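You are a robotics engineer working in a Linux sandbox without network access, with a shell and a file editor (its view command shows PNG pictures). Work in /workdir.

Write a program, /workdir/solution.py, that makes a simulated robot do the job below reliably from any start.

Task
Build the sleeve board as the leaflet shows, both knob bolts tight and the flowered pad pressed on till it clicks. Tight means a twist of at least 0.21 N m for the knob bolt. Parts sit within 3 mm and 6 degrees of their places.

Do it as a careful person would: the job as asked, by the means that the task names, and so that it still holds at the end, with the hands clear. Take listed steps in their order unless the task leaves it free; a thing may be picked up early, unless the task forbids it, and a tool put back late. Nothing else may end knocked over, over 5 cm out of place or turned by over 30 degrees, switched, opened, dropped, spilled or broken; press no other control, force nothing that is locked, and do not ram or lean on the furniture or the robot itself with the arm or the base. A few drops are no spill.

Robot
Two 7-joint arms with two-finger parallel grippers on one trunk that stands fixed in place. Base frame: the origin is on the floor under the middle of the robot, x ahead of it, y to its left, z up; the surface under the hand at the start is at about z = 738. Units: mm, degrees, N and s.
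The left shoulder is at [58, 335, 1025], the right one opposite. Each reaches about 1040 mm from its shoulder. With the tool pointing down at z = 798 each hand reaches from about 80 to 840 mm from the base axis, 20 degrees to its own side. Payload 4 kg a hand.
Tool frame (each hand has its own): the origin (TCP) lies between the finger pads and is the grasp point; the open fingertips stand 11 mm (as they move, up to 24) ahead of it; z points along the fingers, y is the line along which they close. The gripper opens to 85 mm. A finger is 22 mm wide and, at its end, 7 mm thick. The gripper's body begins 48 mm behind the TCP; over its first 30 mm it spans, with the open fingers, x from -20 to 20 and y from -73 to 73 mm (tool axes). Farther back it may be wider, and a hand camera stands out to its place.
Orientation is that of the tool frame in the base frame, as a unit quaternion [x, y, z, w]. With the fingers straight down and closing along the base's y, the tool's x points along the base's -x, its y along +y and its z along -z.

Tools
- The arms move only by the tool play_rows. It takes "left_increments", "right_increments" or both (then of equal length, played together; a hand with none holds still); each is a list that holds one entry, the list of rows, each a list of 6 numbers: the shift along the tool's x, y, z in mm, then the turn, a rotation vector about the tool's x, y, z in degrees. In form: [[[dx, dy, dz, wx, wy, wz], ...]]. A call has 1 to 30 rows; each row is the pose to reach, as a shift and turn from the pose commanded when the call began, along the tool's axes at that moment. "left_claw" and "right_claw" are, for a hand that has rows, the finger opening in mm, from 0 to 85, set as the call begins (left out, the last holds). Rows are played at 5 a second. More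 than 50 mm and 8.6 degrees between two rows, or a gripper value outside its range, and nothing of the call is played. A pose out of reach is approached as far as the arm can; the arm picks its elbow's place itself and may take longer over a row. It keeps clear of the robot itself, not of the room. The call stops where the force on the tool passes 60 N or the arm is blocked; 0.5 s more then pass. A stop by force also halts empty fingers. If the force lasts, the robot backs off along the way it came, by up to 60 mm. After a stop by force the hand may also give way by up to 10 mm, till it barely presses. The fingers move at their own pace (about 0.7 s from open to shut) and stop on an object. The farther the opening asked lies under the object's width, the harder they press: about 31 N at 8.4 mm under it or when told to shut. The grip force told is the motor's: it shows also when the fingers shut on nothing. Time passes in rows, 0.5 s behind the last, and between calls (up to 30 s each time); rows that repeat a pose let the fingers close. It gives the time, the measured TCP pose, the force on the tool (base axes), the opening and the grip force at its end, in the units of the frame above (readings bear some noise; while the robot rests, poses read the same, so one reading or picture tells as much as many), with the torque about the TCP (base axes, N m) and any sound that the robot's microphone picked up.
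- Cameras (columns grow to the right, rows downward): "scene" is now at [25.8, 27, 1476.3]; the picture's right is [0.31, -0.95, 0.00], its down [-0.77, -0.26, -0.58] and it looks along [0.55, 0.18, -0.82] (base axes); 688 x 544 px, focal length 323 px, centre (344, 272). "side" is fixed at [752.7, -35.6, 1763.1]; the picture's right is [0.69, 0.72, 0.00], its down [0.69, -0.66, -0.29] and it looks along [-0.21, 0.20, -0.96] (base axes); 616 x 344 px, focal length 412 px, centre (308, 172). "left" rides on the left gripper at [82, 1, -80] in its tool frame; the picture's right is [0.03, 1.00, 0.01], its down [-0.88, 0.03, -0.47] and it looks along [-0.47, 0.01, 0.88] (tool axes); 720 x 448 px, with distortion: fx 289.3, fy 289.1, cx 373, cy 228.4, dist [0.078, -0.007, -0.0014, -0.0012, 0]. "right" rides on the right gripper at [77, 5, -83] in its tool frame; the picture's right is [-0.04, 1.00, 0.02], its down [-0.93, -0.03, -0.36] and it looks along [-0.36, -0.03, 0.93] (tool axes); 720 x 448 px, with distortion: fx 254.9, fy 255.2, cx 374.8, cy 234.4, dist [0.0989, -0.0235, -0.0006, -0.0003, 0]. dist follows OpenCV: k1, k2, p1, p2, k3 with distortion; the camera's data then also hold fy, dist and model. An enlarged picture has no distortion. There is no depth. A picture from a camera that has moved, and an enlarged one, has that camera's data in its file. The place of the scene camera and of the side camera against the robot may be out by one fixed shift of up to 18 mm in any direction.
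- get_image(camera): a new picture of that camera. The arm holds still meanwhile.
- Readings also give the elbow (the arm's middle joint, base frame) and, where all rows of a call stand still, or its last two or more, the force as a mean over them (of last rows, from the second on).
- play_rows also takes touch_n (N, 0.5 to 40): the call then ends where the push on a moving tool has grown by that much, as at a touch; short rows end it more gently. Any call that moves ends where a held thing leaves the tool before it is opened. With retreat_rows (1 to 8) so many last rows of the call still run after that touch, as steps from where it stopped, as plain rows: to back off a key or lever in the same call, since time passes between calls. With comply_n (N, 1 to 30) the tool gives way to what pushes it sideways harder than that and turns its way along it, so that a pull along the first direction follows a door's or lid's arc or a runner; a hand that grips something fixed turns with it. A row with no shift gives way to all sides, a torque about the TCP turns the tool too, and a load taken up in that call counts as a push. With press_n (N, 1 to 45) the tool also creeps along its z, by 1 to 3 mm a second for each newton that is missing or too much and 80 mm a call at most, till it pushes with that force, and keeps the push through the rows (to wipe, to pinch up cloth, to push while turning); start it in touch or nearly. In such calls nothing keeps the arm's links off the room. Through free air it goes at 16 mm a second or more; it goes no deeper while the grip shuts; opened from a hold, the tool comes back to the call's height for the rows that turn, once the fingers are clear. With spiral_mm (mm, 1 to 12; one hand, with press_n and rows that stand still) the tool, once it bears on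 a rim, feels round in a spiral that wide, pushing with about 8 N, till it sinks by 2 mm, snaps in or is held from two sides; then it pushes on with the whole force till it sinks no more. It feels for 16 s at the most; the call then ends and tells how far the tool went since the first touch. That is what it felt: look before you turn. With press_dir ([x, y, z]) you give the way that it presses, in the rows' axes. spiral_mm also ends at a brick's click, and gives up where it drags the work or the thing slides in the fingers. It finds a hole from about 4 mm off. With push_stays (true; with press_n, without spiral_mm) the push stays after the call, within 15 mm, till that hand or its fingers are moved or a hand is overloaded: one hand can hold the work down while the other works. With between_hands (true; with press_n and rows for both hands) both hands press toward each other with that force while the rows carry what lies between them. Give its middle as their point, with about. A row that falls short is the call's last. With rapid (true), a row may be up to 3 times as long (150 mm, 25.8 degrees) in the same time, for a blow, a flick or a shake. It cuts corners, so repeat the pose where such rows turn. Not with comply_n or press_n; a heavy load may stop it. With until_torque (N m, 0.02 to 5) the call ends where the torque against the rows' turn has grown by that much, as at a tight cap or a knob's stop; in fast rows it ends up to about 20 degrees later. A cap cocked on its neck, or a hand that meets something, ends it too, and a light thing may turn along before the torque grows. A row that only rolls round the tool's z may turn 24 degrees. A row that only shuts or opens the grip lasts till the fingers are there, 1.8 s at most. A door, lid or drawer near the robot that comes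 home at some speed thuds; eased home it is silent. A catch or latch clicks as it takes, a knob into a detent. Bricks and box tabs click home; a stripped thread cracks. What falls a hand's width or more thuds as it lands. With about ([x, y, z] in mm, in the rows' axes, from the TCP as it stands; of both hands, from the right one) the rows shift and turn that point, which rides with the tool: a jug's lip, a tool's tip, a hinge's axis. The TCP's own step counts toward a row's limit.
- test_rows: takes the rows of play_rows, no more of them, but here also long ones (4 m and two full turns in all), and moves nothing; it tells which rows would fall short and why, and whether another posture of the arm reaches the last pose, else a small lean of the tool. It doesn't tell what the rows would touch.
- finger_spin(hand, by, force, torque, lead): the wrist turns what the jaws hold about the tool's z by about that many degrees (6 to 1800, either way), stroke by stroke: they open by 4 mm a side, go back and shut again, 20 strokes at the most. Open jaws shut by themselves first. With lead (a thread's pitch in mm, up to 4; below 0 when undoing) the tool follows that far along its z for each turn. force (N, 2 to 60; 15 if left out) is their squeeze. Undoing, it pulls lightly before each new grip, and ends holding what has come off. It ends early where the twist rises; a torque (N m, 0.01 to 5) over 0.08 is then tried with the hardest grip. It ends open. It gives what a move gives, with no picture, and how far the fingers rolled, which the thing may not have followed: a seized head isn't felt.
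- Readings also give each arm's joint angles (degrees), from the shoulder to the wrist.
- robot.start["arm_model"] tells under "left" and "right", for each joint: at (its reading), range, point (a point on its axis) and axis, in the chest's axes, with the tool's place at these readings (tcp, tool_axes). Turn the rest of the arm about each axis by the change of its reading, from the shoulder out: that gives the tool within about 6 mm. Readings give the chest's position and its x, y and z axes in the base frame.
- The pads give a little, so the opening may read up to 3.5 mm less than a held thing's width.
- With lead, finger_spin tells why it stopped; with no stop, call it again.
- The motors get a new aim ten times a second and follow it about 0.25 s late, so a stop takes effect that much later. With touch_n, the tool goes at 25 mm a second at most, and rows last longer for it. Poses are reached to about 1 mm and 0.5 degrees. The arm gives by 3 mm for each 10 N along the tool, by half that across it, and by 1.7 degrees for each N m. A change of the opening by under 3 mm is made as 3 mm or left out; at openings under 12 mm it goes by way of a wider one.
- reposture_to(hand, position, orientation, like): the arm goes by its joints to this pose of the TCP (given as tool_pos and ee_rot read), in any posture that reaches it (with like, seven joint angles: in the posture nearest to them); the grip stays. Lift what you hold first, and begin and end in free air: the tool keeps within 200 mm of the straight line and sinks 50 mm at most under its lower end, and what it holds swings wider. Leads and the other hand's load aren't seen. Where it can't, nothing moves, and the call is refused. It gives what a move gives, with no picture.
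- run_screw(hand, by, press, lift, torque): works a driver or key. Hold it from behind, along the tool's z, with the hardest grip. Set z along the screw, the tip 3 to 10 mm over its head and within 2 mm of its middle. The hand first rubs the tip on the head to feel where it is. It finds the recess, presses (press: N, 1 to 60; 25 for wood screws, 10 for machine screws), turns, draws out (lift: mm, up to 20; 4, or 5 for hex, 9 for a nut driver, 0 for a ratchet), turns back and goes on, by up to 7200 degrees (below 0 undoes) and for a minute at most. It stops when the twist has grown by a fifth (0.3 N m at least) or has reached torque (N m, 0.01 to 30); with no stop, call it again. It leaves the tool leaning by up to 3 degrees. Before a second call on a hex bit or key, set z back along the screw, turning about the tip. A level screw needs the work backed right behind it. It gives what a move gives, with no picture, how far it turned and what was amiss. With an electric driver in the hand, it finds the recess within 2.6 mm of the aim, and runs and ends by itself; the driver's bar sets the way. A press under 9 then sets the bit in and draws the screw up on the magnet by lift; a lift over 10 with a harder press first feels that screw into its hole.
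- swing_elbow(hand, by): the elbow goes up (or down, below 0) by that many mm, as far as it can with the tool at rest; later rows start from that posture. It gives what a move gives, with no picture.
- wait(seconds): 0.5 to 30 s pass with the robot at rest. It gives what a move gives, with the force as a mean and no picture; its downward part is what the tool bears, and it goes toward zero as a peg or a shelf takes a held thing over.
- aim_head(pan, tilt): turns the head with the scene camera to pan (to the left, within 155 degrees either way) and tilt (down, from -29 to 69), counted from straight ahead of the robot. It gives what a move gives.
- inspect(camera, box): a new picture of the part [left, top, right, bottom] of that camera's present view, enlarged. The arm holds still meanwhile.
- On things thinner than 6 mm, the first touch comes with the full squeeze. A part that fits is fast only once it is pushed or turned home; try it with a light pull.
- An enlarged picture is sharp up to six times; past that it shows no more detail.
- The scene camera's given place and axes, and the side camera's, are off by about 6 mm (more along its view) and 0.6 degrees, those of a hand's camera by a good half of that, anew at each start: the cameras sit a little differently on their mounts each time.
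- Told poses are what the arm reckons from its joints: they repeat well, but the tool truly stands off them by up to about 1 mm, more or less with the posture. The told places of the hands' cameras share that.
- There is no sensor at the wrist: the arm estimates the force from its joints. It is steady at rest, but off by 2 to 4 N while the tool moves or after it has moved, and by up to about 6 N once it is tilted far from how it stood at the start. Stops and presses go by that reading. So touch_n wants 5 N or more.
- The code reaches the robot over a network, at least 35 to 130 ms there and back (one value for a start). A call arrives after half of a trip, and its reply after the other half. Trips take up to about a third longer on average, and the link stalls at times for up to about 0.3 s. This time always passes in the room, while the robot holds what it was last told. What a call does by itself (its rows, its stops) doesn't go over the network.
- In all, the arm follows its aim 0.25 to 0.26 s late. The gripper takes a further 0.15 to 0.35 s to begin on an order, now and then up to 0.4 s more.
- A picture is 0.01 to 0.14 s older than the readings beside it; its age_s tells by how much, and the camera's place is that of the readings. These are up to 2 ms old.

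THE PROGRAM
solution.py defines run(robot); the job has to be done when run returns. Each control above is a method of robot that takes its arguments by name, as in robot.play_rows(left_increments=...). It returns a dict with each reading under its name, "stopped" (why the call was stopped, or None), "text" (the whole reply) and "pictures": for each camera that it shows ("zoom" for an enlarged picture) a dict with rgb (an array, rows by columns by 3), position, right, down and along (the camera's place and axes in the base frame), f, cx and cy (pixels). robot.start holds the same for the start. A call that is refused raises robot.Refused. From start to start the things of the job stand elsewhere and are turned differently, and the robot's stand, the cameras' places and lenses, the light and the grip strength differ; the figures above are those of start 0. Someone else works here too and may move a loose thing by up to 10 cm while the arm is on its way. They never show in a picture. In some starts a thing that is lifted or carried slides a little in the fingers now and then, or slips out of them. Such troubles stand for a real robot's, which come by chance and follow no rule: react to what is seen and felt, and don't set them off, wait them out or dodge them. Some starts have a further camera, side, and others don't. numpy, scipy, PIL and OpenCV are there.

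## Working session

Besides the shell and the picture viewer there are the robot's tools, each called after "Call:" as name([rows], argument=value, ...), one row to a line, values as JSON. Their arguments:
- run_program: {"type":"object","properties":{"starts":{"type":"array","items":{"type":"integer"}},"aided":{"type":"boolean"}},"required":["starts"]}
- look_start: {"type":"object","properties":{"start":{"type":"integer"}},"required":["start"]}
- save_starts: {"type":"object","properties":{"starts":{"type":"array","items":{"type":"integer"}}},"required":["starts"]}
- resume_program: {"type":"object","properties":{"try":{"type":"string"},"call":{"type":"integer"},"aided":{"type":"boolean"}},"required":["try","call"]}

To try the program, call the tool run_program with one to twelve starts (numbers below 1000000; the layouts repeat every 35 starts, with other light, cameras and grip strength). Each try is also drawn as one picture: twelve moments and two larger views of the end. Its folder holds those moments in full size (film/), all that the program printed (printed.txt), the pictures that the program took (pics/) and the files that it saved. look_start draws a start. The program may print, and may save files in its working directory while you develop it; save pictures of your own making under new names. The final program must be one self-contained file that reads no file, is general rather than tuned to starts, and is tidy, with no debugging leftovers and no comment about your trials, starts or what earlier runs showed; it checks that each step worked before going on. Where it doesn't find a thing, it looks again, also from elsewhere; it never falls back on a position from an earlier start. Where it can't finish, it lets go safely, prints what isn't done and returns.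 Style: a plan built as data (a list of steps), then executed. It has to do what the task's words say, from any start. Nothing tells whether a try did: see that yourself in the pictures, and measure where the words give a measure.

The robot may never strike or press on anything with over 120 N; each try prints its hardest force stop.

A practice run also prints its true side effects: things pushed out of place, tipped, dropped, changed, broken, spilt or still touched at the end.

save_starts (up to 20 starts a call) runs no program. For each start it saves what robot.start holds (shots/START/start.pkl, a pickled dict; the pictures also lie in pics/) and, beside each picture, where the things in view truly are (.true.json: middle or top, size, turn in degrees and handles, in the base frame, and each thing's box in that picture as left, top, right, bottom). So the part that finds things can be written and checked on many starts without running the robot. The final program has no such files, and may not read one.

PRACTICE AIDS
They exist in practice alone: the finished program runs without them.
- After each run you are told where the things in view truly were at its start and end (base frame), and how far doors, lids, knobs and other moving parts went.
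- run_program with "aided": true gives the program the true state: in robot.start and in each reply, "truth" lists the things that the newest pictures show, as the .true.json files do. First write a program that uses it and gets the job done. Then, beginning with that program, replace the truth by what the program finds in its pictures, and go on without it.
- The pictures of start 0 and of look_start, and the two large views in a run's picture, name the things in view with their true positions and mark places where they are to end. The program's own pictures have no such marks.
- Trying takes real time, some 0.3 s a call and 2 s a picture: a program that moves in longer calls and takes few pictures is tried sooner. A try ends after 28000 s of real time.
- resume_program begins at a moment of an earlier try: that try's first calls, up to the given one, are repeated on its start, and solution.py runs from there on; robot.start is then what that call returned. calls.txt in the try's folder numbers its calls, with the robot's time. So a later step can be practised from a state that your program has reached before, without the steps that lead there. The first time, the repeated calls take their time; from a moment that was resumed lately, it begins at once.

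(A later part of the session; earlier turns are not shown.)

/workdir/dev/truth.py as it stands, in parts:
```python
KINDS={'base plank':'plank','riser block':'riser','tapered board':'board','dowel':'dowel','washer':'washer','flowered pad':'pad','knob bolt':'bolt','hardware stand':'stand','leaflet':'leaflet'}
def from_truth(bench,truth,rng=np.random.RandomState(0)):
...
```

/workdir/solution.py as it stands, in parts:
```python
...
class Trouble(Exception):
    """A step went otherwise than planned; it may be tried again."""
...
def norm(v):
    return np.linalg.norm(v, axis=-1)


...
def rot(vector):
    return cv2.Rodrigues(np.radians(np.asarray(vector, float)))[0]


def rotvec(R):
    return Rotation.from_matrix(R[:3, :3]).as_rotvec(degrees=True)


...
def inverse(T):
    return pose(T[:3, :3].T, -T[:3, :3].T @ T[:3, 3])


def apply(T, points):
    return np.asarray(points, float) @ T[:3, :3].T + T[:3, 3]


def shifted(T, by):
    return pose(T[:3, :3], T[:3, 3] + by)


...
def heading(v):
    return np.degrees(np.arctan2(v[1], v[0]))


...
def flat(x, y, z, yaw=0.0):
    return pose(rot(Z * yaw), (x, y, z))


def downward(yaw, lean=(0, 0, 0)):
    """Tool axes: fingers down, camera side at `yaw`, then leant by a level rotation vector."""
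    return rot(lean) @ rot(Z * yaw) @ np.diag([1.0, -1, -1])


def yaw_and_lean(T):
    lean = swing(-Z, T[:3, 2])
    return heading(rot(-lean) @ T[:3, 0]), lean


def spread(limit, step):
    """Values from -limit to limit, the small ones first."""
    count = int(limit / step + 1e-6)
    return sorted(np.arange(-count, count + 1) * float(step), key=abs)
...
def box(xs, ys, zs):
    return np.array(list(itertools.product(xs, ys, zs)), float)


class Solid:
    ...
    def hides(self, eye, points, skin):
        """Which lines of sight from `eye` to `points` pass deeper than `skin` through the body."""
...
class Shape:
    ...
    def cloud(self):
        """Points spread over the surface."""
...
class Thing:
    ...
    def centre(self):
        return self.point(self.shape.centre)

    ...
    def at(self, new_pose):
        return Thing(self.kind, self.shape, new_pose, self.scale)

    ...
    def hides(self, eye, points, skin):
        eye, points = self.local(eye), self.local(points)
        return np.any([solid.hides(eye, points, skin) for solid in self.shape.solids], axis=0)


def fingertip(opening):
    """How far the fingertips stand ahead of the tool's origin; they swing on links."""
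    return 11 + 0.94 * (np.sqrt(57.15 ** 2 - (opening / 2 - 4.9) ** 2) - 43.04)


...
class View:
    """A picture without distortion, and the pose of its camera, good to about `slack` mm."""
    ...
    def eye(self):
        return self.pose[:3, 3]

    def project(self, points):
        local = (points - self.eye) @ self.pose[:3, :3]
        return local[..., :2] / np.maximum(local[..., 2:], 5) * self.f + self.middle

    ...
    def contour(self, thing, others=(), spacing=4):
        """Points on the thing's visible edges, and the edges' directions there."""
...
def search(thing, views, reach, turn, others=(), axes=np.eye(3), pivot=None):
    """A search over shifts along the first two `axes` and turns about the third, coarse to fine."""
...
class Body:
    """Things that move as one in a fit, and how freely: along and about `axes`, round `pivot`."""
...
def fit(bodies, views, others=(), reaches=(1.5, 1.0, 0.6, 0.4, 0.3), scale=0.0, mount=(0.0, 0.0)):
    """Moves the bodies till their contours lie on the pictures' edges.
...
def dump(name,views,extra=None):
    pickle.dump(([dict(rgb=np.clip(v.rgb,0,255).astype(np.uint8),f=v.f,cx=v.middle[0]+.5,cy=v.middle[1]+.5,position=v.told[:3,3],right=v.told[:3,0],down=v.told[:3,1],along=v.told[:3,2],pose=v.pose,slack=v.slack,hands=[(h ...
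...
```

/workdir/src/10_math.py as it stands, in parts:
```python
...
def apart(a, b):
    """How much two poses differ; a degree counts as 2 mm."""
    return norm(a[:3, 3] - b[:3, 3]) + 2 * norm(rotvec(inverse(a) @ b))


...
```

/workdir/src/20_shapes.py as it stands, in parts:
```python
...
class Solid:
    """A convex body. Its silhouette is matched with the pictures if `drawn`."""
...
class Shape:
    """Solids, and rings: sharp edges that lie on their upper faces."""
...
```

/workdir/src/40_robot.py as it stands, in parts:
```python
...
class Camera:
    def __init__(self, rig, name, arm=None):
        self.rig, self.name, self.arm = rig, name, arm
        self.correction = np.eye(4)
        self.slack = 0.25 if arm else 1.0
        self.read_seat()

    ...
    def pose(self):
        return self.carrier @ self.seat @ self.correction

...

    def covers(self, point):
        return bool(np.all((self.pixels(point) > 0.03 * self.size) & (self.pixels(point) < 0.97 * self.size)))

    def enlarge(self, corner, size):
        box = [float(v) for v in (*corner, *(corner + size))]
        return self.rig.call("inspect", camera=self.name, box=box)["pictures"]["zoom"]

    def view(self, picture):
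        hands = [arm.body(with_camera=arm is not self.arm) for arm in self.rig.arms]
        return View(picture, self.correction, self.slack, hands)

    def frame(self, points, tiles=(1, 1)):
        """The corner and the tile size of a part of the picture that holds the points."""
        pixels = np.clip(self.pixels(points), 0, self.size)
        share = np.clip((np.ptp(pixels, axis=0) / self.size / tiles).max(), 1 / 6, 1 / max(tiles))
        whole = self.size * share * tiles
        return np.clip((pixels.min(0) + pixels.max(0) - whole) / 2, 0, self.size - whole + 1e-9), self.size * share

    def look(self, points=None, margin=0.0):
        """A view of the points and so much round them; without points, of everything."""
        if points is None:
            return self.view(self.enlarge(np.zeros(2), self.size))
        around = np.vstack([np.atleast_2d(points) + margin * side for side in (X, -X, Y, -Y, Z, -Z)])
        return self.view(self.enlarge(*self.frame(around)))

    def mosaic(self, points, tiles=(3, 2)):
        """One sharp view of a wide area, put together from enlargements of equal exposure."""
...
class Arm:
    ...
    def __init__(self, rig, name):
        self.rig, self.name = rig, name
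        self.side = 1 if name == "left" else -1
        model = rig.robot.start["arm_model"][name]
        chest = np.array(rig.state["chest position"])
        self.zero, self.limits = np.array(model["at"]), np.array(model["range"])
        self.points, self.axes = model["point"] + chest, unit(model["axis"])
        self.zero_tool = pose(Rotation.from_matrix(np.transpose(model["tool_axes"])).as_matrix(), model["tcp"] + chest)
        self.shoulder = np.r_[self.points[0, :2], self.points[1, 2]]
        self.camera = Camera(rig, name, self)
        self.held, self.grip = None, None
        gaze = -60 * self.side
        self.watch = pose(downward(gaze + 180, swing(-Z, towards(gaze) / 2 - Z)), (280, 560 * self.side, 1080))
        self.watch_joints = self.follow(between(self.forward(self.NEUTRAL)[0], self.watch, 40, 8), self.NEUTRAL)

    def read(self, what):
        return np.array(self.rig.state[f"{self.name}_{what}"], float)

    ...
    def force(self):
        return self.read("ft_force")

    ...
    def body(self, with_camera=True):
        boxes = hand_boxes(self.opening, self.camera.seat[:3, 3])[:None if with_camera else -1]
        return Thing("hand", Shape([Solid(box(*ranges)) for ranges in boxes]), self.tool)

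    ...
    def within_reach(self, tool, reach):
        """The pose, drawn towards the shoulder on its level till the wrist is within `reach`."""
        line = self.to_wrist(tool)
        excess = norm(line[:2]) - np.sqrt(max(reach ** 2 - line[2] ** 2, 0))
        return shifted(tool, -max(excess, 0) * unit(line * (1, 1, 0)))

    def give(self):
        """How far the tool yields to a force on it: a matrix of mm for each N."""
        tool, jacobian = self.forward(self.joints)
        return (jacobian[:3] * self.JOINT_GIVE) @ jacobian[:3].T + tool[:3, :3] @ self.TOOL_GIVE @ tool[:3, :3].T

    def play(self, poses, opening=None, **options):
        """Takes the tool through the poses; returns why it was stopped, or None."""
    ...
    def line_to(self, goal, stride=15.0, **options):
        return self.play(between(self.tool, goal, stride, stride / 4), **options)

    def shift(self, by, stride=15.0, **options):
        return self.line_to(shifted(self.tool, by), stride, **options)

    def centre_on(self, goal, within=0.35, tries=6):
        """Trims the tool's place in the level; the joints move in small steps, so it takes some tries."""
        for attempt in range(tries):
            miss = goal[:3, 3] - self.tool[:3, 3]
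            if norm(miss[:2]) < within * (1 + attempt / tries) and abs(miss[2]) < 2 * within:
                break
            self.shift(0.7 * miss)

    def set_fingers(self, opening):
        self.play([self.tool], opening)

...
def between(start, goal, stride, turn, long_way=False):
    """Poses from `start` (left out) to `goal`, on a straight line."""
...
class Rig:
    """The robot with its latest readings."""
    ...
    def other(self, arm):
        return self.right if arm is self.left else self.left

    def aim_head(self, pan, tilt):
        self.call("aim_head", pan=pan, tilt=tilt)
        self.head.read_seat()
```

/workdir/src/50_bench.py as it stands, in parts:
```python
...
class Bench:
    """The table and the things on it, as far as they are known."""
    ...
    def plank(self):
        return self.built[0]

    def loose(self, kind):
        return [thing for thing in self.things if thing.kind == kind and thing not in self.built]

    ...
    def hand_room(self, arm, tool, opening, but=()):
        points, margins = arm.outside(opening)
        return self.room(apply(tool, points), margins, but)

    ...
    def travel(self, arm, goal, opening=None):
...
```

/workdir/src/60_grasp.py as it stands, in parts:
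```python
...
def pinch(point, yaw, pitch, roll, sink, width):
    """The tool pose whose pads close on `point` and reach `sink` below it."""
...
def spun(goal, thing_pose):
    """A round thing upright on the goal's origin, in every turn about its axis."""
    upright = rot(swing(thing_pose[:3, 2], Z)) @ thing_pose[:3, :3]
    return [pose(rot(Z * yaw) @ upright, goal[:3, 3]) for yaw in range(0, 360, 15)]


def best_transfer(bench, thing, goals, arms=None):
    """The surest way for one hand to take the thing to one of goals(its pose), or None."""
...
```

```bash
cd /workdir; cat > src/72_calibrate.py <<'E'


# ---------------------------------------------------------------- measuring the cameras' true places

def looking_at(arm, point, yaw, pitch, distance):
    """The tool pose that puts the point in the middle of the hand camera's picture."""
    R = downward(yaw) @ rot(Y * pitch)
    return pose(R, point - R @ apply(arm.camera.seat, Z * distance))


def register(thing, view, reach, others):
    """A copy of the thing, shifted and sized so that it matches one view, and how well it does."""
    copies = [Thing(thing.kind, thing.shape, shifted(thing.pose, (thing.centre - thing.pose[:3, 3]) * -growth),
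                    thing.scale * (1 + growth)) for growth in spread(0.09, 0.03)]
    copy = max(copies, key=lambda copy: search(copy, [view], reach, 3, others))
    fit([Body([copy], (5, 5, 0), (0.4, 0.4, 2))], [view], others, (4, 2.5, 1.5, 1, 0.5), scale=0.03)
    return copy, match(copy, [view], others)


def calibrate_hand(bench, arm, thing, spot):
    """Looks at a thing from several sides; that gives its place, its size and the camera's seat."""
    others = [other for other in bench.things if other is not thing]
    arm.camera.correction = np.eye(4)
    views, seen, yaws = [], [], []
    for turn, pitch, distance in ((-5, 25, 330), (-100, 10, 240), (-60, -15, 250), (-20, 25, 220), (25, -10, 250),
                                  (65, 25, 250), (100, -5, 240)):
        point = thing.point(spot)
        yaw = heading(point - arm.shoulder) + turn * arm.side
        tool = arm.within_reach(looking_at(arm, point, yaw, pitch, distance), 705)
        if np.isinf(arm.strain(tool[None])[0]) or bench.hand_room(arm, tool, 85) < 35:
            continue
        bench.travel(arm, tool, 85)
        view = arm.camera.look(point, 0.5 * distance)
        copy, quality = register(thing, view, 32, others)
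        if quality > 0.6:
            views.append(view)
            seen.append(apply(inverse(view.pose), copy.point(spot)) / copy.scale)
            yaws.append(copy.pose[:3, 0])
    if len(views) < 4:
        raise Trouble(f"the {arm.name} camera does not find the {thing.kind}")
    rows = np.vstack([np.c_[view.told[:3, :3], view.told[:3, :3] @ point, -np.eye(3)] for view, point in zip(views, seen)]
                     + [np.eye(3, 7) * 0.15])
    answer = np.linalg.lstsq(rows, np.r_[np.ravel([-view.told[:3, 3] for view in views]), 0, 0, 0], rcond=None)[0]
    thing.scale = answer[3]
    thing.pose = flat(*answer[4:], heading(np.mean(yaws, axis=0))) @ pose(p=-np.array(spot) * thing.scale)
    for view in views:
        view.pose = view.told @ pose(p=answer[:3])
    fit([Body([thing], (5, 5, 5), (0, 0, 1))], views, others, (2.5, 1.5, 1, 0.6, 0.4, 0.3), 0.02, (5, 0.4))
    if match(thing, views, others) < 0.6:
        raise Trouble(f"the pictures of the {thing.kind} disagree")
    seats = [inverse(view.told) @ view.pose for view in views]
    arm.camera.correction = pose(rot(np.mean([rotvec(T) for T in seats], axis=0)), np.mean(seats, axis=0)[:3, 3])


def calibrate_head(bench, view, rough_plank, known):
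    """Finds the scene camera's true place from things that the hands' cameras have measured."""
    relative = inverse(rough_plank.pose) @ view.pose
    relative[:3, 3] *= bench.plank.scale / rough_plank.scale
    view.pose = bench.plank.pose @ relative
    fit([Body([thing], (0.2, 0.2, 0.1), (0, 0, 0.1)) for thing in known], [view], bench.things,
        (5, 3, 2, 1, 0.6, 0.4), mount=(10, 0.7))
    bench.rig.head.correction = inverse(view.told) @ view.pose
E
cat > src/80_handling.py <<'E'


# ---------------------------------------------------------------- taking, setting down, pushing

TOUCH = 6.0   # N


def views_of(bench, points, margin):
    """Enlarged pictures of the points from every camera that has a free sight of some of them."""
    points = np.atleast_2d(points)
    cameras = (bench.rig.head, *(arm.camera for arm in bench.rig.arms))
    return [camera.look(points, margin) for camera in cameras if camera.sees(points)]


def some_points(thing):
    return thing.point(thing.shape.cloud[::len(thing.shape.cloud) // 40 + 1])


def freedom(thing):
    """How a loose thing may differ from its guessed pose."""
    if thing.tilt > 12:
        return Body([thing], (3, 3, 3), (4, 4, 20 * (thing.kind != "dowel")), thing.pose[:3, :3])
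    return Body([thing], (4, 4, 0.3), (0.1, 0.1, 3 * (not thing.shape.is_round)))


def turn_knob_to_match(bolt, views, others):
    poses = [bolt.pose @ pose(rot(Z * angle)) for angle in spread(30, 12)]
    bolt.pose = max(poses, key=lambda T: match(bolt.at(T), views, [other for other in others if other is not bolt]))


def examine(bench, thing):
    """Measures a loose thing anew; it must be near where it was last seen."""
    views = views_of(bench, some_points(thing), 12)
    search(thing, views, 6, 0 if thing.shape.is_round and thing.tilt < 12 else 6, bench.things)
    if thing.kind == "bolt":
        turn_knob_to_match(thing, views, bench.things)
    fit([freedom(thing)], views, bench.things, (2.5, 1.5, 1, 0.6, 0.4))
    if match(thing, views, bench.things) < 0.6:
        raise Trouble(f"the {thing.kind} is not where it was seen")


def lower(arm, goal):
    """Goes to the goal slowly; True if something was touched before it."""
    return bool(arm.line_to(goal, 4.5, touch_n=TOUCH))


def pick(bench, thing, goals):
    """Takes the thing up with a grasp that suits one of the goals."""
    hover = None
    for _ in range(4):
        transfer = best_transfer(bench, thing, goals)
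        if not transfer:
            raise Trouble(f"no hand can take the {thing.kind} as it lies")
        arm, grasp = transfer.arm, transfer.grasp
        rise = max(bench.level + 95 - grasp.tool[2, 3], 40)
        if hover is not None and apart(arm.tool, shifted(grasp.tool, Z * rise)) < 70:
            break
        hover = arm.within_reach(shifted(grasp.tool, Z * rise), arm.REACH)
        bench.rest(bench.rig.other(arm))
        bench.travel(arm, hover, max(transfer.opening, 60))
        examine(bench, thing)
    else:
        raise Trouble(f"the {thing.kind} does not keep still")
    arm.line_to(shifted(grasp.tool, Z * 25), opening=transfer.opening, touch_n=2 * TOUCH)
    if lower(arm, shifted(grasp.tool, Z * 2)):
        raise Trouble(f"the fingers met something on their way to the {thing.kind}")
    arm.centre_on(grasp.tool, 0.5)
    arm.set_fingers(0)
    if not -4.5 < arm.opening - grasp.width < 3:
        raise Trouble(f"the fingers missed the {thing.kind}")
    arm.held, arm.grip = thing, inverse(arm.tool) @ grasp.tool @ grasp.grip
    arm.grip[1] = grasp.grip[1]
    arm.grip[:3, :3] = Rotation.from_matrix(arm.grip[:3, :3]).as_matrix()
    arm.play([arm.within_reach(shifted(arm.tool, Z * z), arm.REACH) for z in (2, 5, 10, 18, 28, 40)])
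    return transfer


def measure_grip(bench, arm, seat, reach):
    """Sees how the held thing sits in the fingers, and where the work stands below it."""
    held, axes = arm.held, arm.tool[:3, :3]
    points = some_points(held)
    views = views_of(bench, np.vstack([points[norm((points - seat)[:, :2]) < 170], seat]), 30)
    pads = apply(arm.tool, Z * (fingertip(arm.opening) - 6))
    if reach:
        search(held, views, reach, 2 * reach, bench.things, axes.T[[2, 0, 1]], pads)
    bodies = [Body([held], (2, 0.5, 2), (1, 3, 1), axes, pads), Body(bench.built, (1, 1, 0.05), (0, 0, 0.3))]
    fit(bodies, views, bench.things, (2, 1.2, 0.8, 0.5, 0.3))
    arm.grip = inverse(arm.tool) @ held.pose
    if match(held, views, bench.things) < 0.5:
        raise Trouble(f"the {held.kind} does not sit in the fingers as it should")


def line_up(bench, arm, goal, gap):
    """Holds the thing `gap` above its goal on the work, checked by the cameras."""
    on_plank = inverse(bench.plank.pose) @ goal

    def tool_at(height):
        target = shifted(bench.plank.pose @ on_plank, Z * height)
        if arm.held.shape.is_round:
            target = spun(target, arm.held.pose)[0]
        return target @ inverse(arm.grip)

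    bench.travel(arm, shifted(goal, Z * (gap + 25)) @ inverse(arm.grip))
    measure_grip(bench, arm, goal[:3, 3] + Z * gap, 6)
    lower(arm, tool_at(gap + 5))
    measure_grip(bench, arm, goal[:3, 3] + Z * gap, 0)
    arm.line_to(tool_at(gap))
    arm.centre_on(tool_at(gap), point=arm.grip[:3, 3])
    return tool_at(0)


def push(arm, depth, force):
    """Pushes straight down till the tool has sunk by `depth` or bears `force`, then eases off.

    The arm bends sideways under the load; each step is aimed so as to make up for that.
    Returns how far the tool got.
    """
    start, rest = arm.tool[:3, 3], arm.force
    for _ in range(70):
        sunk, load = start[2] - arm.tool[2, 3], arm.force - rest
        if sunk > depth or load[2] > force:
            break
        drift = (start - arm.tool[:3, 3]) * (1, 1, 0)
        ahead = -arm.give() @ Z * 4.5 if load[2] > 2.5 else -1.5 * Z
        held_back = norm(load[:2]) > 4 and drift @ load < 0
        if arm.play([shifted(arm.tool, ahead + (0 if held_back else 0.7) * drift)] * 2):
            break
    sunk = start[2] - arm.tool[2, 3]
    arm.shift(arm.give() @ Z * max(arm.force[2] - rest[2] - 2, 0))
    return sunk


def let_go(arm, rise=40):
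    arm.held = None
    arm.set_fingers(arm.opening + 14)
    arm.play([arm.within_reach(T, arm.REACH) for T in between(arm.tool, shifted(arm.tool, Z * rise), 10, 8)])


def fingertips_on(bench, point, but, opening=0, sink=0.01, pitches=(0, 15, -15, 30, -30)):
    """The hand and the tool pose that best bring the fingertips to a point."""
    choices = []
    for arm in bench.rig.arms:
        angles = list(itertools.product(heading(arm.tool[:3, 0]) + np.arange(0, 360, 15), pitches))
        tools = np.array([pinch(point, yaw, pitch, 0, sink, opening) for yaw, pitch in angles])
        for (_, pitch), tool, strain in zip(angles, tools, arm.strain(pose(p=Z * 10) @ tools)):
            choices.append((strain + abs(pitch) / 20 + apart(tool, arm.tool) / 2000, arm, tool))
    for cost, arm, tool in sorted(choices, key=lambda choice: choice[0]):
        if np.isfinite(cost) and bench.hand_room(arm, tool, opening, but) > 2:
            return arm, tool
    raise Trouble("no hand reaches the work")


def press(bench, thing, local, depth, force):
    """Presses on a point of a thing with the shut fingers; returns the height at which they ended."""
    arm, tool = fingertips_on(bench, thing.point(local), [thing])
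    bench.rest(bench.rig.other(arm))
    bench.travel(arm, shifted(tool, Z * 25))
    arm.set_fingers(0)
    if lower(arm, shifted(tool, Z * 3)):
        arm.shift(Z * 5)
    arm.centre_on(shifted(tool, Z * (arm.tool[2, 3] - tool[2, 3])), 0.7)
    above = arm.tool[2, 3] - tool[2, 3]
    sunk = push(arm, above + depth, force) - above
    arm.shift(Z * 25)
    return thing.point(local)[2] - sunk
E
python3 - <<'E'
s=open('/workdir/src/40_robot.py').read()
a=s.index("    def covers(self"); b=s.index("    def enlarge(")
s=s[:a]+'''    def hands(self):
        return [arm.body(with_camera=arm is not self.arm) for arm in self.rig.arms]

    def sees(self, points):
        pixels = self.pixels(points)
        shown = np.all((pixels > 0.03 * self.size) & (pixels < 0.97 * self.size), axis=1)
        for hand in self.hands():
            shown &= ~hand.hides(self.pose[:3, 3], points, 0)
        return shown.mean() > 0.1

'''+s[b:]
s=s.replace('''    def view(self, picture):
        hands = [arm.body(with_camera=arm is not self.arm) for arm in self.rig.arms]
        return View(picture, self.correction, self.slack, hands)
''','''    def view(self, picture, distance=600.0):
        return View(picture, self.correction, np.hypot(0.2, (distance / 600) ** 2) if self.arm else 0.7, self.hands())
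''')
s=s.replace("        self.slack = 0.25 if arm else 1.0\n","")
s=s.replace("return self.view(self.enlarge(*self.frame(around)))","return self.view(self.enlarge(*self.frame(around)), norm(around.mean(0) - self.pose[:3, 3]))")
a=s.index("    def centre_on("); b=s.index("    def set_fingers(")
s=s[:a]+'''    def centre_on(self, goal, within=0.3, point=(0, 0, 0), tries=7):
        """Trims the place of a point of the tool; the joints move in small steps, so it takes some tries."""
        for attempt in range(tries):
            miss = apply(goal, point) - apply(self.tool, point)
            if norm(miss * (1, 1, 0.5)) < within * (1 + attempt / tries):
                break
            self.shift(0.7 * miss)

'''+s[b:]
open('/workdir/src/40_robot.py','w').write(s)
E
cat > dev/trace.py <<'E'

# ---- dev tracing
import pickle,time,sys
np.set_printoptions(precision=2,suppress=True,linewidth=250)
class DEV: n=0; rig=None; truth={}; log=None; bench=None; pics=0; keep=True
def P(*a): print('[%d]'%DEV.n,*a,flush=True)
def show(t): return '%s%s y%.1f t%.1f'%(t.kind,t.centre.round(1),heading(t.pose[:3,0]),t.tilt)
def pack(v): return dict(rgb=cv2.imencode('.png',np.clip(v.rgb,0,255).astype(np.uint8))[1],f=v.f,cx=v.middle[0]+.5,cy=v.middle[1]+.5,position=v.told[:3,3],right=v.told[:3,0],down=v.told[:3,1],along=v.told[:3,2],pose=v.pose,slack=v.slack,hands=[(h.pose,[s.corners for s in h.shape.solids]) for h in v.hands])
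def true_of(t):
    c=[x for x in DEV.truth if KINDS.get(x['name'])==t.kind]
    if not c: return ''
    x=min(c,key=lambda x:norm(x['centre']-t.centre)); return ' true%s y%d t%d'%([int(a) for a in x['centre']],x['yaw'],x['tilt'])
_call=Rig.call
def call(self,control,**k):
    DEV.n+=1; DEV.rig=self; r=_call(self,control,**k)
    if 'truth' in r: DEV.truth=r['truth']
    if control=='inspect': DEV.pics+=1
    if control not in('inspect','get_image'):
        ex=[l for l in r['text'].split('\n') if l and not l.startswith(('left_','right_','chest','head pan','clock','left joints','right joints')) and 'mean' not in l]
        if ex: P('  !',control,ex,[x for x in r if not x.startswith(('left','right','chest','head','clock','text','pictures','stopped','truth'))])
        if DEV.log is not None:
            a,p0=DEV.log[0]; DEV.log.append('%.1f,%.1f,%.1f:%.0f,%.0f,%.0f'%(*(a.tool[:3,3]-p0),*a.force))
    return r
Rig.call=call
_push=push
def push(arm,*a,**k):
    DEV.log=[(arm,arm.tool[:3,3])]; f=arm.force
    try: r=_push(arm,*a,**k)
    finally: P('  push',a,f,' '.join(DEV.log[1:])); DEV.log=None
    return r
_match=match
def match(thing,views,others=()):
    r=_match(thing,views,others); who=sys._getframe(1).f_code.co_name
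    if who in('examine','measure_grip','calibrate_hand','measure_seated'):
        P(' ',who,show(thing),true_of(thing),'m%.2f'%r,['%.2f'%_match(thing,[v],others) for v in views])
        ims=[]
        for v in views:
            im=np.clip(v.rgb,0,255).astype(np.uint8)
            for t in {thing,*(DEV.bench.built if DEV.bench else [])}:
                for a,b in v.project(v.contour(t,others)[0]): im[int(round(b)),int(round(a))]=(0,255,0) if t is thing else (0,200,255)
            ims.append(np.pad(im[:560,:,::-1],((0,max(0,560-im.shape[0])),(0,0),(0,0))))
        if ims: cv2.imwrite('f%04d_%s.jpg'%(DEV.n,thing.kind),np.hstack(ims),[cv2.IMWRITE_JPEG_QUALITY,92])
    return r
_mg=measure_grip
def measure_grip(bench,arm,*a):
    g=arm.grip.copy(); p=bench.plank.pose.copy()
    try: return _mg(bench,arm,*a)
    finally: P('   grip change',arm.grip[:3,3]-g[:3,3],rotvec(arm.grip@inverse(g)),'plank',bench.plank.pose[:3,3]-p[:3,3],'open',arm.opening)
_pick=pick
def pick(bench,thing,*a,**k):
    t=_pick(bench,thing,*a,**k); P('picked',thing.kind,t.arm.name,'cost %.1f lean %.0f open %.1f of %.1f'%(t.cost,norm(yaw_and_lean(t.grasp.tool)[1]),t.arm.opening,t.grasp.width),'F',t.arm.read('gripper_force')); return t
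_lu=line_up
def line_up(bench,arm,goal,gap):
    T=_lu(bench,arm,goal,gap); P('lined up, miss',apply(arm.tool,arm.grip[:3,3])-apply(T,arm.grip[:3,3])-Z*gap,rotvec(arm.tool@inverse(T))); return T
_bi=Bench.__init__
def bi(self,rig): _bi(self,rig); DEV.bench=self
Bench.__init__=bi
E
cat > dev/e6.py <<'E'

def run(robot):
    rig=Rig(robot); b=Bench(rig); t0=time.time()
    from_truth(b,robot.start['truth'])
    for arm in rig.arms: b.rest(arm); P(arm.joints,arm.watch_joints)
    rig.aim_head(4,55)
    vs=[rig.head.mosaic(box((210,960),(-560,660),(738,)))]+[a.camera.look() for a in rig.arms]
    def truth(): return sum((rig.call('get_image',camera=c)['truth'] for c in('left','right','scene')),[])
    tr=truth(); from_truth(b,tr)
    data=[pack(v) for v in vs]; pickle.dump((data,tr,None),open('survey.pkl','wb'))
    stand=b.loose('stand')[0]
    for t in(b.plank,stand):
        c,q=register(t,vs[0],32,[]); P('rough',show(c),c.scale,q); t.pose,t.scale=c.pose,c.scale
    rough=b.plank.at(b.plank.pose)
    calibrate_hand(b,rig.left,b.plank,(60,0,18)); b.rest(rig.left); calibrate_hand(b,rig.right,stand,(0,0,30)); b.rest(rig.right)
    b.level,b.scale=b.plank.pose[2,3],b.plank.scale
    P('level',b.level,stand.pose[2,3],'scale',b.scale,stand.scale)
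    calibrate_head(b,vs[0],rough,[b.plank,stand]); P('head',match(b.plank,vs[:1]),match(stand,vs[:1]))
    cams=(rig.head,rig.left.camera,rig.right.camera)
    for c in cams: P(c.name,c.correction[:3,3],rotvec(c.correction))
    pickle.dump((data,tr,dict(corr=[c.correction for c in cams],level=b.level,scale=b.scale)),open('survey.pkl','wb'))
    for t in b.things: t.scale=b.scale if t.kind!='leaflet' else 1
    P('time',time.time()-t0,time.process_time())
E
cat > dev/mk.sh <<'E'
#!/bin/sh
# usage: mk.sh extra files...
cd /workdir; cat src/*.py "$@" > solution.py; python3 -c "import ast;ast.parse(open('solution.py').read())"
E
chmod +x dev/mk.sh; dev/mk.sh dev/truth.py dev/trace.py dev/e6.py
```

```text
(no output)
```

Call:
run_program(starts=[0,17,20], aided=true)

```text
start 0: the program crashed; ended at 26 s after 24 calls; force stops 0; side effects: none; picture: runs/013_start0/film.png
truly, at the start (base frame, mm): base plank middle [566.0, 159.0, 746.0], turned -67.0 degrees; riser block middle [447.0, 490.0, 767.0], turned -141.0 degrees; tapered board middle [600.0, 473.0, 749.0], turned 112.0 degrees; dowel middle [743.0, -50.0, 757.0], turned -92.0 degrees; dowel middle [364.0, 172.0, 757.0], turned -148.0 degrees; dowel middle [617.0, 87.0, 775.0], turned 103.0 degrees; dowel middle [595.0, -228.0, 757.0], turned -29.0 degrees; washer middle [634.0, -88.0, 781.0], turned 88.0 degrees; washer middle [653.0, -154.0, 781.0], turned -77.0 degrees; flowered pad middle [412.0, 210.0, 746.0], turned 108.0 degrees; knob bolt middle [432.0, 11.0, 747.0], turned -177.0 degrees; knob bolt middle [487.0, -98.0, 747.0], turned 92.0 degrees; hardware stand middle [643.0, -121.0, 761.0], turned -74.0 degrees; leaflet middle [876.0, 276.0, 877.0], turned -79.0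 degrees
truly, at the end (base frame, mm): base plank middle [566.0, 159.0, 746.0], turned -67.0 degrees; riser block middle [447.0, 490.0, 767.0], turned -141.0 degrees; tapered board middle [600.0, 473.0, 749.0], turned 112.0 degrees; dowel middle [743.0, -50.0, 757.0], turned -92.0 degrees; dowel middle [364.0, 172.0, 757.0], turned -148.0 degrees; dowel middle [617.0, 87.0, 775.0], turned 103.0 degrees; dowel middle [595.0, -228.0, 757.0], turned -29.0 degrees; washer middle [634.0, -88.0, 781.0], turned 88.0 degrees; washer middle [653.0, -154.0, 781.0], turned -77.0 degrees; flowered pad middle [412.0, 210.0, 746.0], turned 108.0 degrees; knob bolt middle [432.0, 11.0, 747.0], turned -177.0 degrees; knob bolt middle [487.0, -98.0, 747.0], turned 92.0 degrees
[7] [-39.8  11.3  33.   95.1 -24.9  94.4 -44.3] [-39.04  11.13  34.1   95.48 -25.16  94.37 -43.98]
[10] [-48.4  10.5  22.4  95.2 -23.8  93.2 -46.3] [-39.09  11.19  34.12  95.39 -25.18  94.41 -43.93]
Traceback (most recent call last):
  File "solution.py", line 1303, in run
    stand=b.loose('stand')[0]
          ~~~~~~~~~~~~~~~~^^^
IndexError: list index out of range

start 17: the program crashed; ended at 16 s after 21 calls; force stops 0; side effects: none; picture: runs/013_start17/film.png
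truly, at the start (base frame, mm): base plank middle [652.0, 139.0, 748.0], turned -87.0 degrees; riser block middle [670.0, 387.0, 769.0], turned 177.0 degrees; tapered board middle [762.0, 150.0, 751.0], turned -94.0 degrees; dowel middle [714.0, 73.0, 756.0], turned -49.0 degrees; dowel middle [532.0, -29.0, 759.0], turned -83.0 degrees; dowel middle [590.0, -69.0, 759.0], turned 118.0 degrees; dowel middle [794.0, -118.0, 759.0], turned 111.0 degrees; washer middle [641.0, -160.0, 782.0], turned 94.0 degrees; washer middle [652.0, -228.0, 782.0], turned -70.0 degrees; flowered pad middle [531.0, 90.0, 748.0], turned -76.0 degrees; knob bolt middle [736.0, -246.0, 749.0], turned 147.0 degrees; knob bolt middle [705.0, -363.0, 749.0], turned 65.0 degrees; hardware stand middle [646.0, -194.0, 763.0], turned -81.0 degrees
truly, at the end (base frame, mm): base plank middle [652.0, 139.0, 748.0], turned -87.0 degrees; riser block middle [670.0, 387.0, 769.0], turned 177.0 degrees; tapered board middle [762.0, 150.0, 751.0], turned -94.0 degrees; dowel middle [714.0, 73.0, 756.0], turned -49.0 degrees; dowel middle [532.0, -29.0, 759.0], turned -83.0 degrees; dowel middle [590.0, -69.0, 759.0], turned 118.0 degrees; dowel middle [794.0, -118.0, 759.0], turned 111.0 degrees; washer middle [641.0, -160.0, 782.0], turned 94.0 degrees; washer middle [652.0, -228.0, 782.0], turned -70.0 degrees; flowered pad middle [531.0, 90.0, 748.0], turned -76.0 degrees; knob bolt middle [736.0, -246.0, 749.0], turned 147.0 degrees; knob bolt middle [705.0, -363.0, 749.0], turned 65.0 degrees
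[4] [-51.6  10.6  18.9  95.  -23.4  93.1 -47. ] [-39.08  11.16  34.11  95.41 -25.17  94.41 -43.93]
[7] [-49.5  10.8  21.2  94.8 -23.6  93.6 -46.6] [-39.06  11.13  34.11  95.43 -25.16  94.41 -43.98]
Traceback (most recent call last):
  File "solution.py", line 1303, in run
    stand=b.loose('stand')[0]
          ~~~~~~~~~~~~~~~~^^^
IndexError: list index out of range

start 20: the program crashed; ended at 24 s after 23 calls; force stops 0; side effects: none; picture: runs/013_start20/film.png
truly, at the start (base frame, mm): base plank middle [750.0, 180.0, 741.0], turned -96.0 degrees; riser block middle [904.0, 458.0, 761.0], turned -22.0 degrees; tapered board middle [875.0, 153.0, 744.0], turned 99.0 degrees; dowel middle [541.0, 69.0, 752.0], turned 10.0 degrees; dowel middle [687.0, -78.0, 752.0], turned 21.0 degrees; dowel middle [620.0, 255.0, 769.0], turned 134.0 degrees; dowel middle [657.0, -272.0, 752.0], turned 17.0 degrees; washer middle [703.0, -155.0, 774.0], turned -96.0 degrees; washer middle [693.0, -221.0, 774.0], turned 82.0 degrees; flowered pad middle [635.0, 263.0, 741.0], turned -88.0 degrees; knob bolt middle [563.0, -107.0, 742.0], turned -151.0 degrees; knob bolt middle [876.0, -208.0, 742.0], turned -34.0 degrees; hardware stand middle [698.0, -187.0, 756.0], turned -98.0 degrees
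truly, at the end (base frame, mm): base plank middle [750.0, 180.0, 741.0], turned -96.0 degrees; riser block middle [904.0, 458.0, 761.0], turned -22.0 degrees; tapered board middle [875.0, 153.0, 744.0], turned 99.0 degrees; dowel middle [541.0, 69.0, 752.0], turned 10.0 degrees; dowel middle [687.0, -78.0, 752.0], turned 21.0 degrees; dowel middle [620.0, 255.0, 769.0], turned 134.0 degrees; dowel middle [657.0, -272.0, 752.0], turned 17.0 degrees; washer middle [703.0, -155.0, 774.0], turned -96.0 degrees; washer middle [693.0, -221.0, 774.0], turned 82.0 degrees; flowered pad middle [635.0, 263.0, 741.0], turned -88.0 degrees; knob bolt middle [563.0, -107.0, 742.0], turned -151.0 degrees; knob bolt middle [876.0, -208.0, 742.0], turned -34.0 degrees
[6] [-43.8  10.9  28.3  95.2 -24.5  94.  -45.3] [-39.06  11.14  34.11  95.44 -25.17  94.39 -43.96]
[9] [-51.8  10.5  18.4  95.  -23.3  93.  -46.9] [-39.07  11.17  34.1   95.41 -25.18  94.39 -43.95]
Traceback (most recent call last):
  File "solution.py", line 1303, in run
    stand=b.loose('stand')[0]
          ~~~~~~~~~~~~~~~~^^^
IndexError: list index out of range
```

```bash
cd /workdir; cat >> dev/off.py <<'E'
def unpack(m,d,corr=None):
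    import cv2
    d=dict(d); d['rgb']=cv2.imdecode(d['rgb'],1)
    v=m.View(d,np.eye(4) if corr is None else corr,d['slack'],[m.Thing('hand',m.Shape([m.Solid(c) for c in cs]),p) for p,cs in d['hands']])
    return v
E
python3 - <<'E'
import pickle,cv2,numpy as np
d,tr,_=pickle.load(open('runs/013_start20/survey.pkl','rb'))
print([t['name'] for t in tr])
ims=[cv2.imdecode(x['rgb'],1)[:,:,::-1] for x in d]; print([i.shape for i in ims],[x['f'] for x in d])
a=cv2.resize(ims[0],(1440,int(ims[0].shape[0]*1440/ims[0].shape[1])),interpolation=cv2.INTER_AREA)
cv2.imwrite('/tmp/m.png',np.vstack([a,np.hstack(ims[1:])]))
E
```

```text
['base plank', 'riser block', 'tapered board', 'dowel', 'dowel', 'dowel', 'dowel', 'washer', 'washer', 'flowered pad', 'knob bolt', 'knob bolt', 'base plank', 'riser block', 'tapered board', 'dowel', 'dowel', 'dowel', 'dowel', 'washer', 'washer', 'flowered pad', 'knob bolt', 'knob bolt', 'base plank', 'riser block', 'tapered board', 'dowel', 'dowel', 'dowel', 'dowel', 'washer', 'washer', 'flowered pad', 'knob bolt', 'knob bolt']
[(1088, 2064, 3), (450, 720, 3), (450, 720, 3)] [1203.6, 320.4, 270.6]
```

View /tmp/m.png

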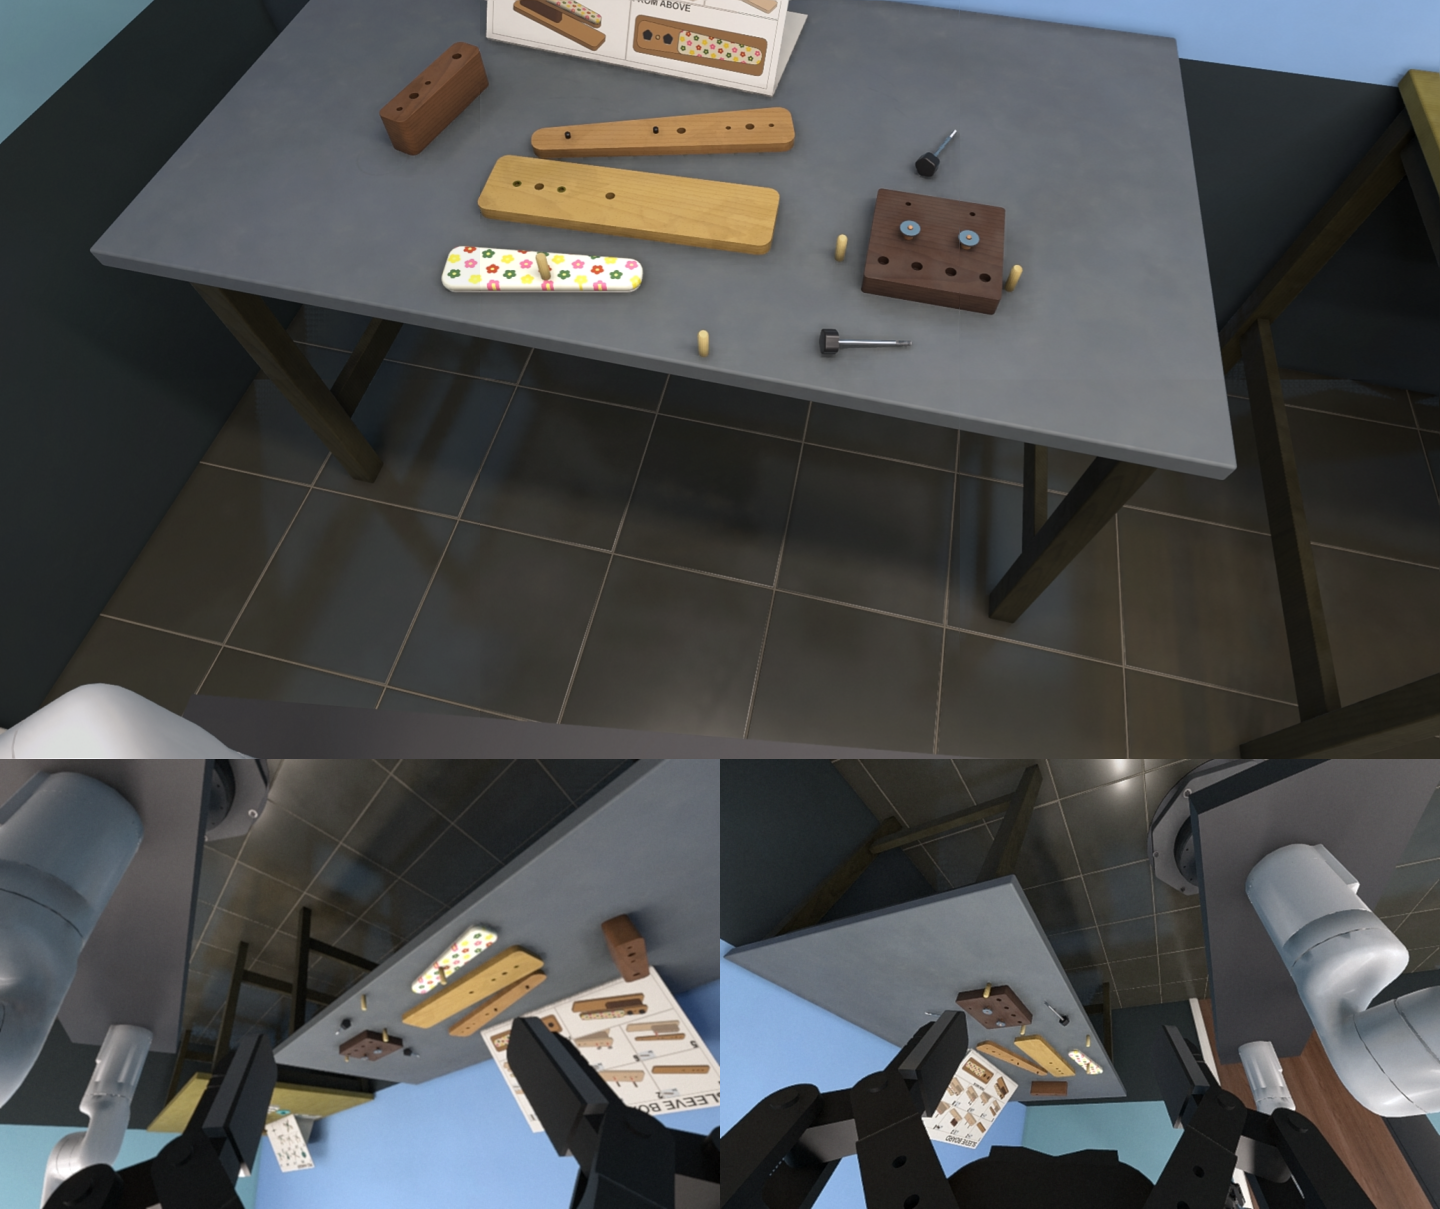

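```bash
cd /workdir; sed -i 's|swing(-Z, towards(gaze) / 2 - Z)|swing(-Z, 0.65 * towards(gaze) - Z)|; s|gaze = -60 \* self.side|gaze = -57 * self.side|' src/40_robot.py
sed -i "s|def truth(): return .*|def truth(): return rig.call('get_image',camera='scene')['truth']+[t for t in robot.start['truth'] if t['name'] in('hardware stand','leaflet')]|" dev/e6.py; dev/mk.sh dev/truth.py dev/trace.py dev/e6.py
```

```text
(no output)
```

Call:
run_program(starts=[0,17], aided=true)

```text
start 0: the program ran to its end; ended at 95 s after 54 calls; force stops 0; side effects: none; picture: runs/014_start0/film.png
truly, at the start (base frame, mm): base plank middle [566.0, 159.0, 746.0], turned -67.0 degrees; riser block middle [447.0, 490.0, 767.0], turned -141.0 degrees; tapered board middle [600.0, 473.0, 749.0], turned 112.0 degrees; dowel middle [743.0, -50.0, 757.0], turned -92.0 degrees; dowel middle [364.0, 172.0, 757.0], turned -148.0 degrees; dowel middle [617.0, 87.0, 775.0], turned 103.0 degrees; dowel middle [595.0, -228.0, 757.0], turned -29.0 degrees; washer middle [634.0, -88.0, 781.0], turned 88.0 degrees; washer middle [653.0, -154.0, 781.0], turned -77.0 degrees; flowered pad middle [412.0, 210.0, 746.0], turned 108.0 degrees; knob bolt middle [432.0, 11.0, 747.0], turned -177.0 degrees; knob bolt middle [487.0, -98.0, 747.0], turned 92.0 degrees; hardware stand middle [643.0, -121.0, 761.0], turned -74.0 degrees; leaflet middle [876.0, 276.0, 877.0], turned -79.0 degrees
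truly, at the end (base frame, mm): base plank middle [566.0, 159.0, 746.0], turned -67.0 degrees; riser block middle [447.0, 490.0, 767.0], turned -141.0 degrees; tapered board middle [600.0, 473.0, 749.0], turned 112.0 degrees; dowel middle [743.0, -50.0, 757.0], turned -92.0 degrees; dowel middle [364.0, 172.0, 757.0], turned -148.0 degrees; dowel middle [617.0, 87.0, 775.0], turned 103.0 degrees; dowel middle [595.0, -228.0, 757.0], turned -29.0 degrees; washer middle [634.0, -88.0, 781.0], turned 88.0 degrees; washer middle [653.0, -154.0, 781.0], turned -77.0 degrees; flowered pad middle [412.0, 210.0, 746.0], turned 108.0 degrees; knob bolt middle [432.0, 11.0, 747.0], turned -177.0 degrees; knob bolt middle [487.0, -98.0, 747.0], turned 92.0 degrees
[7] [-44.   13.8  34.6  95.9 -30.2  97.8 -40.8] [-43.71  13.73  34.85  95.91 -30.12  97.83 -40.94]
[10] [-52.3  13.   23.7  95.5 -28.5  96.3 -43.7] [-43.75  13.79  34.85  95.82 -30.13  97.88 -40.9 ]
[22] rough plank[556.8 162.4 746. ] y-66.8 t0.2 0.9632252731031246 0.9714285714285714
[22] rough stand[ 635.4 -108.6  757.9] y-73.2 t0.3 0.9588572324047333 0.9678571428571429
[37]   calibrate_hand plank[566.7 157.4 746.6] y-67.2 t0.0  true[566, 159, 746] y-67 t0 m0.98 ['0.99', '1.00', '0.98', '1.00', '0.98', '0.98', '0.93']
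[53]   calibrate_hand stand[ 643.3 -121.3  758.5] y-73.9 t0.0  true[643, -121, 761] y-74 t0 m0.98 ['0.99', '0.98', '0.97', '0.98', '0.98', '0.98', '0.98']
[54] level 737.5467978696082 737.6789112748655 scale 1.00463423850599 0.9910044866205695
[54] head 0.8468468468468469 0.9678571428571429
[54] scene [  8.85   2.07 -25.67] [ 0.46 -0.07  0.65]
[54] left [-0.94  0.32  0.53] [-0.06  0.04 -0.39]
[54] right [-4.3  -1.43 -9.88] [-0.15  0.01  0.13]
[54] time 69.14548444747925 13.679939825

start 17: the program ran to its end; ended at 84 s after 51 calls; force stops 0; side effects: none; picture: runs/014_start17/film.png
truly, at the start (base frame, mm): base plank middle [652.0, 139.0, 748.0], turned -87.0 degrees; riser block middle [670.0, 387.0, 769.0], turned 177.0 degrees; tapered board middle [762.0, 150.0, 751.0], turned -94.0 degrees; dowel middle [714.0, 73.0, 756.0], turned -49.0 degrees; dowel middle [532.0, -29.0, 759.0], turned -83.0 degrees; dowel middle [590.0, -69.0, 759.0], turned 118.0 degrees; dowel middle [794.0, -118.0, 759.0], turned 111.0 degrees; washer middle [641.0, -160.0, 782.0], turned 94.0 degrees; washer middle [652.0, -228.0, 782.0], turned -70.0 degrees; flowered pad middle [531.0, 90.0, 748.0], turned -76.0 degrees; knob bolt middle [736.0, -246.0, 749.0], turned 147.0 degrees; knob bolt middle [705.0, -363.0, 749.0], turned 65.0 degrees; hardware stand middle [646.0, -194.0, 763.0], turned -81.0 degrees
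truly, at the end (base frame, mm): base plank middle [652.0, 139.0, 748.0], turned -87.0 degrees; riser block middle [670.0, 387.0, 769.0], turned 177.0 degrees; tapered board middle [762.0, 150.0, 751.0], turned -94.0 degrees; dowel middle [714.0, 73.0, 756.0], turned -49.0 degrees; dowel middle [532.0, -29.0, 759.0], turned -83.0 degrees; dowel middle [590.0, -69.0, 759.0], turned 118.0 degrees; dowel middle [794.0, -118.0, 759.0], turned 111.0 degrees; washer middle [641.0, -160.0, 782.0], turned 94.0 degrees; washer middle [652.0, -228.0, 782.0], turned -70.0 degrees; flowered pad middle [531.0, 90.0, 748.0], turned -76.0 degrees; knob bolt middle [736.0, -246.0, 749.0], turned 147.0 degrees; knob bolt middle [705.0, -363.0, 749.0], turned 65.0 degrees
[4] [-45.7  13.4  32.5  96.1 -29.8  97.2 -41.2] [-43.74  13.76  34.85  95.84 -30.12  97.87 -40.9 ]
[7] [-52.9  12.7  22.6  95.7 -28.3  95.9 -44.2] [-43.72  13.73  34.86  95.86 -30.11  97.87 -40.94]
[19] rough plank[645.3 129.2 748.3] y-87.3 t0.6 0.9655152470540918 0.9734789391575663
[19] rough stand[ 642.6 -198.4  760.1] y-80.7 t0.7 0.9642201131152768 0.9750889679715302
[34]   calibrate_hand plank[651.6 138.  747.7] y-87.6 t0.0  true[652, 139, 748] y-87 t0 m0.98 ['0.95', '1.00', '0.98', '0.99', '0.99', '1.00', '0.97']
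[50]   calibrate_hand stand[ 646.4 -194.5  759.8] y-80.9 t0.0  true[646, -194, 763] y-81 t0 m0.96 ['0.97', '0.98', '0.93', '0.96', '0.95', '0.96', '0.96']
[51] level 738.7717521923034 739.14932011213 scale 0.9920654958907896 0.9810029380455422
[51] head 0.9642301710730948 0.9252669039145908
[51] scene [  8.56   5.56 -16.01] [ 0.5  -0.95  0.3 ]
[51] left [-0.01 -4.53  0.17] [-0.01  0.04  0.17]
[51] right [1.13 1.49 0.04] [ 0.08 -0.25  0.1 ]
[51] time 63.7512526512146 13.476605087
```

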